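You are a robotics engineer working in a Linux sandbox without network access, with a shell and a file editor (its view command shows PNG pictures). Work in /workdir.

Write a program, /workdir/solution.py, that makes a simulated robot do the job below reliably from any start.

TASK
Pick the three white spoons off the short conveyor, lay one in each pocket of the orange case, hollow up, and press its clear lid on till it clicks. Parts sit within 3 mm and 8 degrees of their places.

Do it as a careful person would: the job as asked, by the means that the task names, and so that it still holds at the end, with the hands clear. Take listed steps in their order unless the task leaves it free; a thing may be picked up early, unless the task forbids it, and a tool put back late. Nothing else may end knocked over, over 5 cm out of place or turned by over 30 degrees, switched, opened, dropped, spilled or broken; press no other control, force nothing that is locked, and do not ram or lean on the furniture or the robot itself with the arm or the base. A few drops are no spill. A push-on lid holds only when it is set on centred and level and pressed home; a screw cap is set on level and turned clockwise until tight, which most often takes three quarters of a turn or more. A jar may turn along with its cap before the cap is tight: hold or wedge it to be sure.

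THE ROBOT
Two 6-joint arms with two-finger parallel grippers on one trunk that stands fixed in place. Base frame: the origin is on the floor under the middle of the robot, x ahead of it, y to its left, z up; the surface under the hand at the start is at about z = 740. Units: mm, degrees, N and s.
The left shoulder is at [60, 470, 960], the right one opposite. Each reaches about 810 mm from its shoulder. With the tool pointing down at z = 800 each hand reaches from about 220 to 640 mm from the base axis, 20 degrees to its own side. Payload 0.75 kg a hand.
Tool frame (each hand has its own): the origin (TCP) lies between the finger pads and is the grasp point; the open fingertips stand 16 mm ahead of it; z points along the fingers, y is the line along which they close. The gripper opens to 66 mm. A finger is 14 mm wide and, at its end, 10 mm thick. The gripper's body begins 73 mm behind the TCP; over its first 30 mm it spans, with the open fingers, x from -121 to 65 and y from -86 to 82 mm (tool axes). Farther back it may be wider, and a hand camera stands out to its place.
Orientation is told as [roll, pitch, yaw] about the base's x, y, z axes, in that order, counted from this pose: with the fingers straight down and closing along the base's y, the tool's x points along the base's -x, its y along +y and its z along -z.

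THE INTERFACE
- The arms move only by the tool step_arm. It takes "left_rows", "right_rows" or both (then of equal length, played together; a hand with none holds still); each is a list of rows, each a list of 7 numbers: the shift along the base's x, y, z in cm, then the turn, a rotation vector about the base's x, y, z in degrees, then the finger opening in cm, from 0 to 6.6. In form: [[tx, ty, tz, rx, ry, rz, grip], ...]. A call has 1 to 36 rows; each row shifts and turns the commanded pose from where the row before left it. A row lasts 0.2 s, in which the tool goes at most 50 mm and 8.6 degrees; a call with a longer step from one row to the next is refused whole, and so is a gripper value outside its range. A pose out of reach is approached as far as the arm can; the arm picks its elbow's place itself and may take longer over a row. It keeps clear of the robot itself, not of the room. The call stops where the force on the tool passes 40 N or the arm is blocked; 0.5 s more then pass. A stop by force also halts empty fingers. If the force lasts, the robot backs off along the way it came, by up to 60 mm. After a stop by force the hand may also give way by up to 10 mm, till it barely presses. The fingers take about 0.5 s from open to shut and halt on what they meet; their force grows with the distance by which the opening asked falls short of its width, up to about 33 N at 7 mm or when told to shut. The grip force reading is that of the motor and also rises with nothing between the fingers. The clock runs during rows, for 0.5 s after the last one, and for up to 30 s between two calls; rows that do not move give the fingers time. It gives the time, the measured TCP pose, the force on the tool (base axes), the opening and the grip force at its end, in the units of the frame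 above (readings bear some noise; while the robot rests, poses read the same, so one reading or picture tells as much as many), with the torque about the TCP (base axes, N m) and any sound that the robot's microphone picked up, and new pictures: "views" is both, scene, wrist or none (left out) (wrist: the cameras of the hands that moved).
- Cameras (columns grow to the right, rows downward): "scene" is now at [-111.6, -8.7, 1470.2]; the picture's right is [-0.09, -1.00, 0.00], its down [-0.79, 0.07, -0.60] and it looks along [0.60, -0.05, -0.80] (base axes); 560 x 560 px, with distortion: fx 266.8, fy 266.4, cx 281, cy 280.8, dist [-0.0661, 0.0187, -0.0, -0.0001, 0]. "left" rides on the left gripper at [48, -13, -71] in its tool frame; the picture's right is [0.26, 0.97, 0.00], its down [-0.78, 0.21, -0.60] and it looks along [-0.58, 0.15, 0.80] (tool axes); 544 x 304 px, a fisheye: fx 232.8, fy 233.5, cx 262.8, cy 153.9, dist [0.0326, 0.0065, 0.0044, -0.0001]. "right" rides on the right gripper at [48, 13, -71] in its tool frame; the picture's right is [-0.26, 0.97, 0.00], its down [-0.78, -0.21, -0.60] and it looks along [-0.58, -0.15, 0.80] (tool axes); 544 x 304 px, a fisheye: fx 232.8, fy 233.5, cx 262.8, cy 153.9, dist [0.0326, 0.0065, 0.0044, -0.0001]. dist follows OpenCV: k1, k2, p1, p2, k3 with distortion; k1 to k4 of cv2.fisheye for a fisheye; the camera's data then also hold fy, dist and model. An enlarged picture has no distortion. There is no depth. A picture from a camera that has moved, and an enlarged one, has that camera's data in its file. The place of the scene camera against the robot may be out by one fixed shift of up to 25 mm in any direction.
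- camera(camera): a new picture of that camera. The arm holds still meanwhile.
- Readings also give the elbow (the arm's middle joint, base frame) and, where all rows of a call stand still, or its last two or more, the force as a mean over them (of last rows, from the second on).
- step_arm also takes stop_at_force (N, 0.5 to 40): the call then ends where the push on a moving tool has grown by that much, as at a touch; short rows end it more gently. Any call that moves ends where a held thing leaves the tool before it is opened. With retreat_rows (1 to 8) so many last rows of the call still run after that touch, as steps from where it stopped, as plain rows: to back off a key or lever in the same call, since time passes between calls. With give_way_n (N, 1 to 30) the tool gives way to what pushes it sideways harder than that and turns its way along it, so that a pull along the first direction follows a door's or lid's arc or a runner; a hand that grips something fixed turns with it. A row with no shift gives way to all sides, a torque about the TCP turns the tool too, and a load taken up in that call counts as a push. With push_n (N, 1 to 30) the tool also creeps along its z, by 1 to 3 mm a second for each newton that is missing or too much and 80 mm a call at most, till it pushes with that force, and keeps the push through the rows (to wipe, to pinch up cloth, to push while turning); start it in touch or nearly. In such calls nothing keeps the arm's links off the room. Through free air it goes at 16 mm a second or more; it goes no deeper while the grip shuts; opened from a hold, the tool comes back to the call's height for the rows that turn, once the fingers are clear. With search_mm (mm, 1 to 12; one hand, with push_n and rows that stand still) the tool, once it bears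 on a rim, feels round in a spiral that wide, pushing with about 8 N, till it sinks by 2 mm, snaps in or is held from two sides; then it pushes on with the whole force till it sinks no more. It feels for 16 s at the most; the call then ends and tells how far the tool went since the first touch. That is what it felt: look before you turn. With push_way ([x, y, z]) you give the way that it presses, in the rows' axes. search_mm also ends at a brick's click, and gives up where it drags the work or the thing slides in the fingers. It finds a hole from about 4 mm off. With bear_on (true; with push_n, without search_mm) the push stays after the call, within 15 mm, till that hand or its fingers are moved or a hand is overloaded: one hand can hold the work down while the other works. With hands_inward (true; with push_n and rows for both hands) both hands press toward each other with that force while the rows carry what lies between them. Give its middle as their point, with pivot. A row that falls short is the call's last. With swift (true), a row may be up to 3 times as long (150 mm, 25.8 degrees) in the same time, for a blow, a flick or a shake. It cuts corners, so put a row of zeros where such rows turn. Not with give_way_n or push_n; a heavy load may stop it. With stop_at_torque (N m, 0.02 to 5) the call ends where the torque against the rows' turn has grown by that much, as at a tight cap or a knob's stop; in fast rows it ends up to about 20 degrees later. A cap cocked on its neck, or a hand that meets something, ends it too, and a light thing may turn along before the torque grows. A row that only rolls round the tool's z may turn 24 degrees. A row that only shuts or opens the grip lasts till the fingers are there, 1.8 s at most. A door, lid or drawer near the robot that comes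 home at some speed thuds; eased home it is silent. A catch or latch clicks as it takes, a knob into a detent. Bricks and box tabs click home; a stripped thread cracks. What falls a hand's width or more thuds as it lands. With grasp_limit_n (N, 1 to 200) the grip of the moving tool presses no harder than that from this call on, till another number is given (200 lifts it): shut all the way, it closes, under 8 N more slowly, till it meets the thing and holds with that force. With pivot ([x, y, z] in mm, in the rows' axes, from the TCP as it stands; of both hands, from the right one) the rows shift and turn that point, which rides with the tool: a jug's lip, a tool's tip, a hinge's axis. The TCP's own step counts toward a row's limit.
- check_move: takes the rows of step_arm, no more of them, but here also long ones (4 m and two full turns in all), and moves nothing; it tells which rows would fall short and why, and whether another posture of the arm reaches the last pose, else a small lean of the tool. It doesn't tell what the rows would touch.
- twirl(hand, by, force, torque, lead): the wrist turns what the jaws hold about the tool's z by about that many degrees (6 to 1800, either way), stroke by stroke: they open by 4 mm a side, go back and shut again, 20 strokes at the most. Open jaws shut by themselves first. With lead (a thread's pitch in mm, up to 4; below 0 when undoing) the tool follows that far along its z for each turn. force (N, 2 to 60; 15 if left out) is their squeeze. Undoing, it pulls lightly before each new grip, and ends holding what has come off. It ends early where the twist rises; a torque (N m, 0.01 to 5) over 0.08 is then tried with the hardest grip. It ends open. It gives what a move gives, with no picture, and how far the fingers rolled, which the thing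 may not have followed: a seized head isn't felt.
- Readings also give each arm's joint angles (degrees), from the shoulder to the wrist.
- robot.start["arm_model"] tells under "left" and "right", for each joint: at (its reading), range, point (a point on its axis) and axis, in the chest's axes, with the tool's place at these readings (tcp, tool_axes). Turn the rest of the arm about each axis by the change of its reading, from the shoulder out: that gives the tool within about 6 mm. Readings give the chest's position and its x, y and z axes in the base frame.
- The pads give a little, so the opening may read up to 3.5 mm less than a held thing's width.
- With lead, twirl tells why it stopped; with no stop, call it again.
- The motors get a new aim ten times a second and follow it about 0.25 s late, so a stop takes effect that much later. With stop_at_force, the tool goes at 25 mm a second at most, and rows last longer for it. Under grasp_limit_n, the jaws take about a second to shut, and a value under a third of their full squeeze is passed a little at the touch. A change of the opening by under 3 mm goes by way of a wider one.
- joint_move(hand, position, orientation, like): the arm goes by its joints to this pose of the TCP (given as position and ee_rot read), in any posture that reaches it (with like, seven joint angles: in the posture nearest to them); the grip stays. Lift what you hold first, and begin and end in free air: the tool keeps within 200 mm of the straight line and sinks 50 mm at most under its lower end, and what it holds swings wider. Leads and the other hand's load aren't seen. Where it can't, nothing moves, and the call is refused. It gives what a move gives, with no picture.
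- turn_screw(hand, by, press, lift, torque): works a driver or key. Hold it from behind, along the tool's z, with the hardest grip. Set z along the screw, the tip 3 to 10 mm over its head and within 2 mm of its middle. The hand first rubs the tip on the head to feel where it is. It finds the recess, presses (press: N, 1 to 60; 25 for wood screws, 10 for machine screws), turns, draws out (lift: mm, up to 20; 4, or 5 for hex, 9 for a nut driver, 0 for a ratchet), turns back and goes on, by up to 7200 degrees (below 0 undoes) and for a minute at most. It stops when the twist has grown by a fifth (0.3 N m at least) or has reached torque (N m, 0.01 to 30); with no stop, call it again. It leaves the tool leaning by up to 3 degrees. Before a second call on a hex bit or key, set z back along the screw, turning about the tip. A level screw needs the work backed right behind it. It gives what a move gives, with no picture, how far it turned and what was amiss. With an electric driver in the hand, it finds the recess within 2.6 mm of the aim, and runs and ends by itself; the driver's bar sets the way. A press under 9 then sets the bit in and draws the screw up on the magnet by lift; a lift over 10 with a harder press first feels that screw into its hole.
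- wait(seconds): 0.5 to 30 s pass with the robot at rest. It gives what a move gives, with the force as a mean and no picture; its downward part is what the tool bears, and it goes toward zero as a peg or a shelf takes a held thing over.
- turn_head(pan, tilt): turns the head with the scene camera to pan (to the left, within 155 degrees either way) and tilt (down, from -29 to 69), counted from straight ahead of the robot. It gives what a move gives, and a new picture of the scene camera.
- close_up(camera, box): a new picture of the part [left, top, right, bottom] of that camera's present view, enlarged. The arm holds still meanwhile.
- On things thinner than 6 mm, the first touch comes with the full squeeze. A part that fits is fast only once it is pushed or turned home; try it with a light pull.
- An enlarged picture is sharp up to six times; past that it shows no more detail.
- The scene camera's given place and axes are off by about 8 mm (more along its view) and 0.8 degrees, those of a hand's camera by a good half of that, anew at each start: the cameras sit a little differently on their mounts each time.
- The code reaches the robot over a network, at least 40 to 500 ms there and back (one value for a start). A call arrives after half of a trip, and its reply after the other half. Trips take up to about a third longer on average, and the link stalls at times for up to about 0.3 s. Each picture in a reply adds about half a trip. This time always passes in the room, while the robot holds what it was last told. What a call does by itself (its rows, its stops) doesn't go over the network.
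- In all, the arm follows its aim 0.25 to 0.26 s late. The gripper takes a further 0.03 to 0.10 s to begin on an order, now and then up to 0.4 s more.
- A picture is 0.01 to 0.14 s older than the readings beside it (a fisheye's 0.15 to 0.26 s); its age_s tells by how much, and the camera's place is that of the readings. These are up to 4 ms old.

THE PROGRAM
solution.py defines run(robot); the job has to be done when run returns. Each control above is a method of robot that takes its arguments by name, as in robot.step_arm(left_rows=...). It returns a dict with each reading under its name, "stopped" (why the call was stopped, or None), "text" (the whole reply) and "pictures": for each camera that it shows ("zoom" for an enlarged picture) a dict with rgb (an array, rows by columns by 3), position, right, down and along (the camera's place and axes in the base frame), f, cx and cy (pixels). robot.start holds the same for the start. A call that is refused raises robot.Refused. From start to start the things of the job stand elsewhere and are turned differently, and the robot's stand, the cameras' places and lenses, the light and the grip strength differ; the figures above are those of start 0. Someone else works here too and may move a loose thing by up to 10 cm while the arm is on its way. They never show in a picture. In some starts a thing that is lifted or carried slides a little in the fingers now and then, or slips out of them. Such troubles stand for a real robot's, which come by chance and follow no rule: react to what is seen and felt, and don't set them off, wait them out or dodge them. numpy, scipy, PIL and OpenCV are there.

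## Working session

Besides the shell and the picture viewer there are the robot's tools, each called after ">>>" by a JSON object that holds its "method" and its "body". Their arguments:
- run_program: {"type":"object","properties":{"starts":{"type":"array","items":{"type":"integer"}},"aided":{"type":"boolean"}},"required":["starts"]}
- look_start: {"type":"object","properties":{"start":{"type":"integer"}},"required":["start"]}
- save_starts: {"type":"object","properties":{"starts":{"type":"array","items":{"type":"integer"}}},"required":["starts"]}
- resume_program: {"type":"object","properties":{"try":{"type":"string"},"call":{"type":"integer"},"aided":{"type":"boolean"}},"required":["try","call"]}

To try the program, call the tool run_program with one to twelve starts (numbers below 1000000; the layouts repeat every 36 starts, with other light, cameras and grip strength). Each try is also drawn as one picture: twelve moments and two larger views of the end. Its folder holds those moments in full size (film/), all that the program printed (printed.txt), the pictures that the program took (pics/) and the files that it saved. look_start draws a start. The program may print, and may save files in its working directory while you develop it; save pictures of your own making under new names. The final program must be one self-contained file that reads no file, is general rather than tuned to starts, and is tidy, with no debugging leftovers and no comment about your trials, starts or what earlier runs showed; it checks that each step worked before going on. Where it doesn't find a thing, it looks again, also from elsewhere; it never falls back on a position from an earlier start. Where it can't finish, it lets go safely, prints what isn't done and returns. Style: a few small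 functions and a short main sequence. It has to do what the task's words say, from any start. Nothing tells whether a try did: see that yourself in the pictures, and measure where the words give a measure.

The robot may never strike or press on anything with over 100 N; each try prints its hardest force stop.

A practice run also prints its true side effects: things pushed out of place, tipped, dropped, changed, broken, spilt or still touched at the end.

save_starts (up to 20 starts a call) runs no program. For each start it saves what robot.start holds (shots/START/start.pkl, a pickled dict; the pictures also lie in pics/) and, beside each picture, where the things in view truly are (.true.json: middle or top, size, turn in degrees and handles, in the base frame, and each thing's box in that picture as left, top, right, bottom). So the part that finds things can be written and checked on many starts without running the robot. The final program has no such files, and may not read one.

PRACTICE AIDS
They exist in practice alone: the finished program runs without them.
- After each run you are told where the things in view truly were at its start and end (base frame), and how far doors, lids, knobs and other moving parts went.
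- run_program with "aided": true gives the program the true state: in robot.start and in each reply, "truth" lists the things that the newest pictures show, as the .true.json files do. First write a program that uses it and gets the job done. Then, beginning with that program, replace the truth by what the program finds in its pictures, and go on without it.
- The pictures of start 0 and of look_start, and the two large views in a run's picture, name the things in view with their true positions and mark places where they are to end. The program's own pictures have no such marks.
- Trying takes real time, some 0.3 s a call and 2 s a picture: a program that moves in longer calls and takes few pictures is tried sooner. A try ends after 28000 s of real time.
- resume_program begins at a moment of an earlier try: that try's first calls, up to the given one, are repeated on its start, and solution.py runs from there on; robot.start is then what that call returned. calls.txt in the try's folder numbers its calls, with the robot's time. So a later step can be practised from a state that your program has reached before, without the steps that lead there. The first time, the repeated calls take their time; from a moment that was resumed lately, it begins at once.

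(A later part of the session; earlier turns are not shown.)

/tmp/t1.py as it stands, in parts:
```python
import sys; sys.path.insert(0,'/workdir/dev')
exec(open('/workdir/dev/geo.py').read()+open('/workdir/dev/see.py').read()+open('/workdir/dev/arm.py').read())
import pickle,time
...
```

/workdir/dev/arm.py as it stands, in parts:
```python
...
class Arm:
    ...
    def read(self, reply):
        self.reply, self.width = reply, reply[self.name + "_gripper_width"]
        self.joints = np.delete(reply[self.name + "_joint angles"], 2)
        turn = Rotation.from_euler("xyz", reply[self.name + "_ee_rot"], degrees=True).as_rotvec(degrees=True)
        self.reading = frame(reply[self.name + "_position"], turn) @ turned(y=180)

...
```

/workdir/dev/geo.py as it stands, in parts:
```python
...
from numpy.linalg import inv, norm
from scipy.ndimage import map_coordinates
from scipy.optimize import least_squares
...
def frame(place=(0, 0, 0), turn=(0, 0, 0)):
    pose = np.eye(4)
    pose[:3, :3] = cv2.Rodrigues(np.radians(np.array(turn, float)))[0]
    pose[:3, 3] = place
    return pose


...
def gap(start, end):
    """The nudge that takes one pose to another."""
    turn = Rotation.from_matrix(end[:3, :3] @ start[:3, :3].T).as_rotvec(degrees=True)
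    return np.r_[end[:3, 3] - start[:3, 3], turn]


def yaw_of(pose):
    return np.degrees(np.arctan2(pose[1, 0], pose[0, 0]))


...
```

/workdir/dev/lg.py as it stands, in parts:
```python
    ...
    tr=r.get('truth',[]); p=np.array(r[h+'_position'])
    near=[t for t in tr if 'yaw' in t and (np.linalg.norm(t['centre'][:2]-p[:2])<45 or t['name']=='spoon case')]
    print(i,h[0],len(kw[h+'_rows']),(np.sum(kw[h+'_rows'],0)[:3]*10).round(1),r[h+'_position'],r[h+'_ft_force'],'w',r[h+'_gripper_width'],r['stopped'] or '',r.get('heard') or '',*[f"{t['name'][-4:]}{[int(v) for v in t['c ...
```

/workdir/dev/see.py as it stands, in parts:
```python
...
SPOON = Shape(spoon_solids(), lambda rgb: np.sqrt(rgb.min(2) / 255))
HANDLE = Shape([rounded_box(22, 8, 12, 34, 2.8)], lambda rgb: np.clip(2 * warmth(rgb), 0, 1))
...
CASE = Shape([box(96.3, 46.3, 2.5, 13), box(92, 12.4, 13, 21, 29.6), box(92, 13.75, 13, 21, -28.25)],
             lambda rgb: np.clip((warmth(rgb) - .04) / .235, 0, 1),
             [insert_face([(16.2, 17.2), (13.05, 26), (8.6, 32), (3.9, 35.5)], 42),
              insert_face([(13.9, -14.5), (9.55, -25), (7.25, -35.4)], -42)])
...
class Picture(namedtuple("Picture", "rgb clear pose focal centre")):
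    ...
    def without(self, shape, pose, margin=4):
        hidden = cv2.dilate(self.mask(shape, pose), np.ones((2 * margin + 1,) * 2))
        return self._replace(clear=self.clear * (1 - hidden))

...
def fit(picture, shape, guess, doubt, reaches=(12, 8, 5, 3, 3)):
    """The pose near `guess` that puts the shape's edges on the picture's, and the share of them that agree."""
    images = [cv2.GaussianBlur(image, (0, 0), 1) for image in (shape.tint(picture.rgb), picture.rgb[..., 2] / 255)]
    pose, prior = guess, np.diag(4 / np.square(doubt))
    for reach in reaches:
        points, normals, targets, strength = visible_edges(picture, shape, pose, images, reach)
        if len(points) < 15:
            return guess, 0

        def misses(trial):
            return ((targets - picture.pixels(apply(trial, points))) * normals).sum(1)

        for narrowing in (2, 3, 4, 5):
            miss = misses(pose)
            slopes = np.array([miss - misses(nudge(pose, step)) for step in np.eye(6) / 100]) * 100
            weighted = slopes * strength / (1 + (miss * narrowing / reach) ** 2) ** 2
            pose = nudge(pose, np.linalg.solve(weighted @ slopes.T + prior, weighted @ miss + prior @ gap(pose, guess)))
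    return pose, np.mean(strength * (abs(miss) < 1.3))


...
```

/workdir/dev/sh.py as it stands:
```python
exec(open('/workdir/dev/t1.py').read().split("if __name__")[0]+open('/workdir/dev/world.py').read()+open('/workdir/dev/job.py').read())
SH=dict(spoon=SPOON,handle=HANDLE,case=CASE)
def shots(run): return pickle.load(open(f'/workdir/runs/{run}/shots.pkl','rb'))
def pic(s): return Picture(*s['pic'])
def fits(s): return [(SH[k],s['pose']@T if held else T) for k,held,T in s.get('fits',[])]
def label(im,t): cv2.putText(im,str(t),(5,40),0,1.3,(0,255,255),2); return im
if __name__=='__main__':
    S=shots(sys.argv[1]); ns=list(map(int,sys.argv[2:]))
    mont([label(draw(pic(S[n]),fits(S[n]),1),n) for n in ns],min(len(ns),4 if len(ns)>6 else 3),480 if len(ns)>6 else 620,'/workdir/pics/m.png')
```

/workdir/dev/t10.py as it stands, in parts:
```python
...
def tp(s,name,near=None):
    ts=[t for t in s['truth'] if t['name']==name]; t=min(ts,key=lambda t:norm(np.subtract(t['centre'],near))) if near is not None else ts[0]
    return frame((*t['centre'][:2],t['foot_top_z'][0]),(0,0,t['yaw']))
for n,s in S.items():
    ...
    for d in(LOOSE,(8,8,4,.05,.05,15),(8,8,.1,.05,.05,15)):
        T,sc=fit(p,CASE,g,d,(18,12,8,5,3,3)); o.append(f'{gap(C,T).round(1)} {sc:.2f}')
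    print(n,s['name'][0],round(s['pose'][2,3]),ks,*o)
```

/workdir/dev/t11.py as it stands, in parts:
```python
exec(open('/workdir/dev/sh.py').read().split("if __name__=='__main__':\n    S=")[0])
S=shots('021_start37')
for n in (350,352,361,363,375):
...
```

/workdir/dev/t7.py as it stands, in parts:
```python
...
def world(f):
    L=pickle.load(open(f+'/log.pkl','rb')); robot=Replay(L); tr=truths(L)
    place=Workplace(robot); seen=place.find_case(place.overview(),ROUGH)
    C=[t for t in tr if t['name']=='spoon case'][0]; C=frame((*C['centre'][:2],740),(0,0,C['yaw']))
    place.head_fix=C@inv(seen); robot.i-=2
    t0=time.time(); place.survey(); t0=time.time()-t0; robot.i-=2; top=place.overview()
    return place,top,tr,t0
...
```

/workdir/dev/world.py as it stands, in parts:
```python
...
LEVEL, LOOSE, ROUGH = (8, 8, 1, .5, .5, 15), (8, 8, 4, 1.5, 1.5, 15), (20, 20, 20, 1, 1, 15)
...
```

```bash
cd /workdir && cp dev/see.py /tmp/see_old.py && python3 - <<'E'
s=open('dev/see.py').read()
s=s.replace('''    """The pose near `guess` that puts the shape's edges on the picture's, and the share of them that agree."""''','''    """The pose near `guess` that puts the shape's edges on the picture's, and how well: the share of the edges
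    that agree, among those of the direction where it is least."""''')
s=s.replace('''    return pose, np.mean(strength * (abs(miss) < 1.3))''','''    agreeing = normals.T * strength * (abs(miss) < 1.3)
    return pose, eigvalsh(agreeing @ normals, normals.T @ normals + 2 * np.eye(2))[0]''')
open('dev/see.py','w').write(s)
s=open('dev/geo.py').read()
s=s.replace('from scipy.ndimage','from scipy.linalg import eigvalsh\nfrom scipy.ndimage')
open('dev/geo.py','w').write(s)
E
cat > dev/t12.py <<'E'
exec(open('/workdir/dev/sh.py').read().split("if __name__=='__main__':\n    S=")[0])
S=shots('021_start37')
def tp(s,name,near=None):
    ts=[t for t in s['truth'] if t['name']==name]; t=min(ts,key=lambda t:norm(np.subtract(t['centre'],near))) if near is not None else ts[0]
    return frame((*t['centre'][:2],t['foot_top_z'][0]),(0,0,t['yaw']))
FLAT=(8,8,4,.05,.05,15)
for n,s in S.items():
    ks=[k for k,h,T in s.get('fits',[])]
    if 'case' not in ks: continue
    p=pic(s)
    for k,h,T in s['fits']:
        if h: p=p.without(SH[k],s['pose']@T,8)
    C=frame((1.5,3.5,0))@tp(s,'spoon case'); o=[]; t=time.time()
    for dx,dy in((0,0),(5,0),(-5,3),(10,0),(0,8),(-15,0),(25,0),(60,0),(-60,0),(40,30)):
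        T,sc=fit(p,CASE,C@frame((dx,dy,0)),FLAT,(18,12,8,5,3,3)); e=norm(gap(C,T)[:2]); o.append(f'{sc:.2f}'+('*' if e<2.5 else ' ')+(f'({gap(C,T)[2]:+.1f})' if dx==dy==0 else ''))
    print(n,s['name'][0],round(s['pose'][2,3]),*o,ks[0],round(time.time()-t,1))
E
OMP_NUM_THREADS=1 python3 dev/t12.py
```

```text
47 r 879 0.68*(-0.8) 0.68* 0.69* 0.68* 0.68* 0.03  0.07  0.39  0.25  0.04  spoon 0.7
49 r 797 0.63*(-0.8) 0.63* 0.63* 0.62* 0.06  0.03  0.02  0.60  0.31  0.01  spoon 0.7
59 r 795 0.85 (+0.6) 0.86  0.13* 0.85  0.06  0.04  0.08  0.25  0.38  0.07  case 0.8
74 l 873 0.70*(+0.2) 0.70* 0.70* 0.70* 0.70* 0.70* 0.06  0.53  0.22  0.02  spoon 0.6
76 l 797 0.63*(-0.8) 0.63* 0.63* 0.06  0.21  0.43* 0.02  0.41  0.26  0.03  spoon 0.7
84 l 798 0.65*(-0.2) 0.65* 0.66* 0.68* 0.08  0.02  0.04  0.35  0.28  0.02  case 0.6
99 r 876 0.70*(-0.9) 0.70* 0.71* 0.71* 0.69* 0.03  0.08  0.45  0.24  0.04  spoon 0.7
101 r 799 0.64*(-0.6) 0.64* 0.64* 0.64* 0.05  0.03  0.03  0.64  0.30  0.02  spoon 0.6
113 r 800 0.59*(-0.7) 0.60* 0.59* 0.60* 0.06  0.04  0.09  0.34  0.38  0.08  case 0.6
127 l 876 0.64*(+0.3) 0.64* 0.64* 0.64* 0.64* 0.64* 0.06  0.27  0.41  0.01  spoon 0.6
129 l 799 0.64*(-1.0) 0.64* 0.64* 0.64* 0.06  0.02  0.02  0.23  0.27  0.02  spoon 0.6
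137 l 797 0.57*(-0.1) 0.57* 0.57* 0.59* 0.07  0.05  0.03  0.25  0.25  0.03  case 0.7
151 l 875 0.69*(+0.5) 0.69* 0.69* 0.69* 0.70* 0.69* 0.08  0.28  0.39  0.02  spoon 0.7
153 l 799 0.81*(-0.6) 0.81* 0.80* 0.81* 0.13  0.02  0.00  0.27  0.38  0.03  spoon 0.7
165 l 800 0.67*(-0.2) 0.67* 0.67* 0.67* 0.08  0.03  0.03  0.33  0.39  0.02  case 0.8
182 r 877 0.67*(-0.4) 0.67* 0.66* 0.67* 0.29* 0.01  0.05  0.37  0.19  0.04  spoon 0.7
184 r 799 0.87 (-0.6) 0.87  0.41  0.87  0.10  0.02  0.02  0.28  0.28  0.02  spoon 0.6
198 r 805 0.71 (-0.6) 0.71  0.71  0.71  0.06  0.03  0.06  0.26  0.16  0.02  case 0.7
254 l 875 0.73*(+1.2) 0.73* 0.74* 0.73* 0.72* 0.04  0.04  0.15  0.57  0.08  spoon 0.8
256 l 801 0.76*(-0.4) 0.76* 0.76* 0.10  0.04  0.03  0.04  0.33  0.46  0.04  spoon 0.9
265 l 802 0.76*(-0.3) 0.76* 0.76* 0.12* 0.07  0.04  0.04  0.33  0.20  0.04  case 1.0
283 l 875 0.75*(+1.4) 0.75* 0.75* 0.75* 0.75* 0.03  0.06  0.17  0.45  0.07  spoon 1.0
285 l 799 0.77*(-0.4) 0.77* 0.77* 0.17  0.04  0.04  0.04  0.28  0.31  0.02  spoon 1.0
292 l 804 0.75*(-0.4) 0.75* 0.75* 0.75* 0.04  0.04  0.02  0.27  0.18  0.05  case 1.0
307 l 875 0.69*(+0.6) 0.69* 0.69* 0.69* 0.69* 0.05  0.06  0.33  0.16  0.05  spoon 1.0
309 l 802 0.65*(-0.6) 0.65* 0.65* 0.65* 0.09  0.03  0.06  0.41  0.28  0.05  spoon 1.0
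317 l 800 0.62*(-0.5) 0.62* 0.62* 0.38* 0.05  0.02  0.07  0.21  0.30  0.05  case 0.9
334 l 875 0.66*(+1.0) 0.66* 0.66* 0.66* 0.66* 0.04  0.08  0.33  0.17  0.04  spoon 1.0
336 l 801 0.66*(-1.2) 0.67* 0.67* 0.69* 0.29  0.03  0.05  0.35  0.25  0.02  spoon 1.0
344 l 800 0.81*(+0.3) 0.81* 0.81* 0.81* 0.23  0.03  0.05  0.22  0.42  0.05  case 0.9
361 r 890 0.69*(-2.6) 0.69* 0.69* 0.69* 0.69* 0.13  0.11  0.29  0.49  0.03  handle 0.9
363 r 855 0.70*(-2.4) 0.70* 0.70* 0.70* 0.70* 0.16  0.12  0.26  0.53  0.03  handle 0.9
375 r 832 0.56*(-2.3) 0.23  0.56* 0.05  0.56* 0.14  0.09  0.18  0.50  0.01  handle 1.0
```

```bash
cd /workdir && cat dev/t7.py; cat dev/t9.py
```

```text
exec(open('/workdir/dev/t3.py').read().split("if __name__=='__main__':\n    print(layout")[0])
out=[]
def truths(L):
    tr={}
    for _,_,r in L:
        for t in r.get('truth',[]):
            if 'yaw' in t: tr[t['name'],tuple(np.round(np.array(t['centre'])/9))]=t
    return list(tr.values())
def world(f):
    L=pickle.load(open(f+'/log.pkl','rb')); robot=Replay(L); tr=truths(L)
    place=Workplace(robot); seen=place.find_case(place.overview(),ROUGH)
    C=[t for t in tr if t['name']=='spoon case'][0]; C=frame((*C['centre'][:2],740),(0,0,C['yaw']))
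    place.head_fix=C@inv(seen); robot.i-=2
    t0=time.time(); place.survey(); t0=time.time()-t0; robot.i-=2; top=place.overview()
    return place,top,tr,t0
if __name__=='__main__':
  for f in sorted(glob.glob(f'/workdir/runs/{sys.argv[1]}_start*')):
    place,top,tr,t0=world(f)
    o=[]; things=[(CASE,place.case),(HANDLE,place.lid)]+[(SPOON,T) for T in place.spoons]
    for sh,T in things:
        if T is None: o.append(None); continue
        t=min(tr,key=lambda t:norm(t['centre'][:2]-T[:2,3])); o.append(t['name'][5:9]+str((T[:2,3]-t['centre'][:2]).round().astype(int).tolist()+[round((yaw_of(T)-t['yaw']+180)%360-180)]))
    print(f[-3:],*o,place.belt[:2,3].round(),round(place.overhang(place.case)),round(place.overhang(place.lid)),round(t0,1))
    im=draw(top,things,1)[150:1050,40:520]; cv2.putText(im,f[-3:],(5,25),0,1,(0,255,255),2); out.append(im)
  cv2.imwrite('/workdir/pics/m.png',cv2.resize(np.vstack([np.hstack(out[i:i+6]) for i in range(0,12,6)]),None,fx=.66,fy=.66,interpolation=cv2.INTER_AREA))
exec(open('/workdir/dev/t4.py').read().split("if __name__=='__main__':\n  for n")[0])
src=open('/workdir/dev/job.py').read().replace("    arm, source, goal, grasp = np.unravel","    globals()['COST']=total.min()\n    arm, source, goal, grasp = np.unravel"); exec(src)
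def scene2(n):
    p=scene(n); cx=p.belt[0,3]; ys=[T[1,3] for T in p.scorched]; sc=[T for T in p.scorched if abs(yaw_of(T)-38)<3][0]; cy=round((sc[1,3]-95)/50)*50
    if len(p.scorched)<2: p.scorched.append(frame((cx,cy-200,810),(0,0,-160)))
    p.belt=frame((cx-9,cy,TABLE)); p.conveyor=Shape([box(67,325,0,78,25)],None); p.spoons=list(p.white); p.filled=set()
    return p
def bare(p):
    g=np.array([(x,y,810) for x in np.arange(-54,55,1.)+p.belt[0,3] for y in np.arange(-270,271,1.)+p.belt[1,3]])
    for T in p.spoons+p.scorched:
        q=apply(inv(T),g); g=g[((q[:,0]/38)**2+(q[:,1]/20)**2>1)|(abs(q[:,2])>5)]
    p.bare_belt=g
def desc(part,G):
    k=[i for i,g in enumerate(part.grasps) if g is G or np.allclose(g,G)][0]; z=G[:3,2]; x=G[:3,0]
    return f"lean{np.degrees(np.arcsin(x[2])):.0f}"+(f" roll{np.degrees(np.arcsin(G[2,1])):.0f}" if abs(G[2,1])>.01 else '')
f=lambda T:(int(T[0,3]),int(T[1,3]),int(T[2,3]),int(yaw_of(T)))
if __name__=='__main__':
 for n in map(int,sys.argv[1:]) if len(sys.argv)>1 else range(36):
    p=scene2(n); o=[]; t0=time.time(); C0=p.case
    if p.overhang(p.case)>-10:
        while p.overhang(p.case)>-14:
            sx=np.sign(p.case[0,0]); sy=-np.sign(p.case[0,1]); p.case=p.case@frame((0,.81*sy,0),(0,0,sx*sy*57.3/156))
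        o.append(f'drag {gap(C0,p.case)[[0,1,5]].round()}')
    for k in range(12):
        bare(p); free=[k for k in range(3) if k not in p.filled]
        try:
          if free:
            a,S,G,g=plan(p,A_SPOON,p.spoons,p.case@POCKETS[free]); p.spoons=[T for T in p.spoons if T is not S]
            if np.ndim(g): p.spoons.append(g); o.append(f'{a.name[0]} {desc(A_SPOON,G)} {COST:.1f} {f(S)}->{f(g)}')
            else: p.filled.add(free[g]); o.append(f'{a.name[0]} {desc(A_SPOON,G)} {COST:.1f}')
          else:
            a,S,G,g=plan(p,THE_LID,[p.lid],p.case@SEATS if 'SEATS' in globals() else p.case@np.array([frame((0,0,15),(0,0,y)) for y in(0,180)]))
            o.append(f'LID {a.name[0]} {desc(THE_LID,G)} {COST:.1f}'+(f'{f(S)}->{f(g)}' if np.ndim(g) else ''))
            if np.ndim(g): p.lid=g
            else: break
        except Setback as e: o.append('FAIL '+str(e)+str([f(T) for T in p.spoons])); break
    print(n,' | '.join(o),[len(viewpoints(a,p.case[:3,3],p.relief(),5)) for a in p.arms],round(time.time()-t0))
```

```bash
cd /workdir && cat > dev/t13.py <<'E'
exec(open('/workdir/dev/t7.py').read().split("if __name__=='__main__':\n  for f")[0])
_fit=fit; REC=[]
def fit(p,sh,*a,**k):
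    r=_fit(p,sh,*a,**k); REC.append((sh,r)); return r
for f in sorted(glob.glob('/workdir/runs/020_start*')):
    REC.clear(); place,top,tr,t0=world(f); o={}
    for sh,(T,sc) in REC:
        nm='long spoon' if sh is SPOON else 'case lid' if sh is HANDLE else 'spoon case'
        ts=[t for t in tr if t['name']==nm]; t=min(ts,key=lambda t:norm(t['centre'][:2]-T[:2,3])); m=180 if sh is HANDLE else 360
        good=norm(t['centre'][:2]-T[:2,3])<(30 if sh is CASE else 15) and abs((yaw_of(T)-t['yaw']+m/2)%m-m/2)<10
        o.setdefault((nm[-4:],good),[]).append(round(float(sc),2))
    print(f[-3:],len(place.spoons),*[f'{k[0]}{"+" if k[1] else "-"}{sorted(v)}' for k,v in sorted(o.items())])
E
OMP_NUM_THREADS=1 python3 dev/t13.py; OMP_NUM_THREADS=1 python3 dev/t1.py; cat > dev/t14.py <<'E'
exec(open('/workdir/dev/sh.py').read().split("if __name__=='__main__':\n    S=")[0])
S=shots('021_start37')
for n,s in S.items():
    for k,h,T in s.get('fits',[]):
        if k=='case': continue
        p=pic(s)._replace(pose=s['mount']) if h else pic(s)
        T2,sc=fit(p,SH[k],T,LOOSE,(5,3,3)); print(n,k,'held' if h else '',round(sc,2),end=' | ')
E
OMP_NUM_THREADS=1 python3 dev/t14.py
```

```text
108 3  lid-[0.46]  lid+[0.85] case-[0.09, 0.21, 0.24, 0.28, 0.56, 0.57] case+[0.8, 0.8] poon-[0.23, 0.23, 0.38] poon+[0.74, 0.82, 0.84]
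115 3  lid-[0.34]  lid+[0.84] case-[0.19, 0.2, 0.2, 0.2, 0.5, 0.5] case+[0.86, 0.89] poon-[0.29, 0.31, 0.49] poon+[0.73, 0.81, 0.83]
116 3  lid-[0.44]  lid+[0.73] case-[0.08, 0.18, 0.31, 0.31, 0.58, 0.6] case+[0.82, 0.83] poon-[0.21, 0.28, 0.45] poon+[0.73, 0.78, 0.78]
119 3  lid-[0.51]  lid+[0.85] case-[0.08, 0.12, 0.25, 0.25, 0.56, 0.57] case+[0.84, 0.88] poon-[0.31, 0.39, 0.45] poon+[0.72, 0.8, 0.84]
120 2  lid-[0.39]  lid+[0.78] case-[0.08, 0.11, 0.32, 0.33, 0.59, 0.59] case+[0.82, 0.85] poon-[0.03, 0.03, 0.04, 0.05, 0.06, 0.06, 0.07, 0.07, 0.07, 0.08, 0.08, 0.09, 0.09, 0.09, 0.1, 0.11, 0.11, 0.11, 0.11, 0.12, 0.13, 0.13, 0.13, 0.14, 0.16, 0.17, 0.17, 0.2, 0.23, 0.24, 0.25, 0.31, 0.4] poon+[0.59, 0.7, 0.84]
122 3  lid-[0.41]  lid+[0.84] case-[0.16, 0.18, 0.19, 0.2, 0.51, 0.52] case+[0.8, 0.8] poon-[0.26, 0.28, 0.49] poon+[0.69, 0.72, 0.84]
125 2  lid-[0.32]  lid+[0.85] case-[0.07, 0.11, 0.21, 0.22, 0.47, 0.55, 0.65] case+[0.76] poon-[0.02, 0.04, 0.06, 0.06, 0.08, 0.09, 0.09, 0.09, 0.09, 0.1, 0.1, 0.1, 0.1, 0.11, 0.11, 0.11, 0.11, 0.12, 0.12, 0.13, 0.14, 0.14, 0.16, 0.16, 0.19, 0.24, 0.3, 0.46, 0.52] poon+[0.59, 0.63, 0.78]
136 3  lid-[0.49]  lid+[0.83] case-[0.16, 0.29, 0.3, 0.32, 0.52, 0.56, 0.78] case+[0.82] poon-[0.31, 0.4, 0.44] poon+[0.63, 0.67, 0.82]
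138 2  lid-[0.43]  lid+[0.74] case-[0.27, 0.28, 0.28, 0.29, 0.47, 0.5] case+[0.78, 0.82] poon-[0.02, 0.02, 0.02, 0.03, 0.03, 0.04, 0.06, 0.06, 0.06, 0.06, 0.07, 0.08, 0.08, 0.08, 0.09, 0.09, 0.09, 0.1, 0.1, 0.11, 0.12, 0.13, 0.15, 0.15, 0.15, 0.16, 0.18, 0.21, 0.24, 0.27, 0.28, 0.36, 0.37] poon+[0.33, 0.66, 0.67]
139 3  lid-[0.37]  lid+[0.83] case-[0.08, 0.08, 0.2, 0.23, 0.61, 0.61] case+[0.81, 0.81] poon-[0.35, 0.35, 0.36] poon+[0.75, 0.75, 0.82]
141 3  lid-[0.46]  lid+[0.81] case-[0.26, 0.27, 0.28, 0.29, 0.48, 0.49] case+[0.75, 0.77] poon-[0.27, 0.33, 0.38] poon+[0.67, 0.76, 0.76]
143 2  lid-[0.4]  lid+[0.85] case-[0.32, 0.34, 0.34, 0.37, 0.58, 0.61] case+[0.79, 0.81] poon-[0.02, 0.02, 0.02, 0.03, 0.03, 0.05, 0.05, 0.05, 0.06, 0.08, 0.08, 0.09, 0.09, 0.1, 0.1, 0.12, 0.12, 0.12, 0.13, 0.13, 0.14, 0.15, 0.16, 0.17, 0.18, 0.18, 0.21, 0.21, 0.22, 0.23, 0.27, 0.3, 0.44] poon+[0.56, 0.67, 0.75]
1 left 66.0 [1.04 0.99 0.97] [np.float64(0.63), np.float64(0.63), np.float64(0.62)] [ 0.56 -1.83 -3.84  0.14  0.24 -0.31] 0.23
1 right 66.1 [1.02 1.   0.98] [np.float64(0.68), np.float64(0.68), np.float64(0.66)] [-1.39 -4.69  7.59 -0.32 -0.07  0.29] 0.23
19 left 65.7 [0.98 1.   1.02] [np.float64(0.7), np.float64(0.7), np.float64(0.33)] [-5.42  3.71  7.3  -0.05  0.12 -0.32] 0.22
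19 right 66.2 [1. 1. 1.] [np.float64(0.64), np.float64(0.64), np.float64(0.65)] [  7.4   -3.28 -13.29   0.21  -0.15   0.06] 0.23
15 left 65.8 [0.99 1.   1.01] [np.float64(0.35), np.float64(0.65), np.float64(0.65)] [-0.21 -3.99 -0.44 -0.01  0.3   0.28] 0.23
15 right 65.8 [1. 1. 1.] [np.float64(0.65), np.float64(0.65), np.float64(0.65)] [-1.02  1.53  3.4  -0.02  0.17  0.19] 0.23
39 spoon  0.74 | 41 spoon  0.83 | 47 spoon held 0.85 | 49 spoon held 0.82 | 59 spoon  0.81 | 65 spoon  0.8 | 67 spoon  0.7 | 74 spoon held 0.78 | 76 spoon held 0.81 | 84 spoon  0.77 | 90 spoon  0.7 | 92 spoon  0.75 | 99 spoon held 0.81 | 101 spoon held 0.81 | 113 spoon  0.79 | 119 spoon  0.8 | 121 spoon  0.77 | 127 spoon held 0.71 | 129 spoon held 0.81 | 137 spoon  0.76 | 143 spoon  0.74 | 145 spoon  0.7 | 151 spoon held 0.81 | 153 spoon held 0.81 | 165 spoon  0.76 | 171 spoon  0.76 | 173 spoon  0.82 | 182 spoon held 0.8 | 184 spoon held 0.63 | 198 spoon  0.28 | 205 spoon  0.65 | 207 spoon  0.58 | 227 spoon  0.8 | 229 spoon  0.85 | 245 spoon  0.82 | 247 spoon  0.86 | 254 spoon held 0.33 | 256 spoon held 0.88 | 265 spoon  0.8 | 273 spoon  0.72 | 275 spoon  0.85 | 283 spoon held 0.5 | 285 spoon held 0.91 | 292 spoon  0.92 | 299 spoon  0.78 | 301 spoon  0.78 | 307 spoon held 0.81 | 309 spoon held 0.81 | 317 spoon  0.77 | 323 spoon  0.78 | 325 spoon  0.76 | 334 spoon held 0.81 | 336 spoon held 0.81 | 344 spoon  0.72 | 350 handle  0.85 | 352 handle  0.9 | 361 handle held 0.77 | 363 handle held 0.74 | 375 handle held 0.84 | 
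```

```bash
cd /workdir && python3 dev/sh.py 021_start37 254 256 283 184 205 207 >/dev/null
```

```text
(no output)
```

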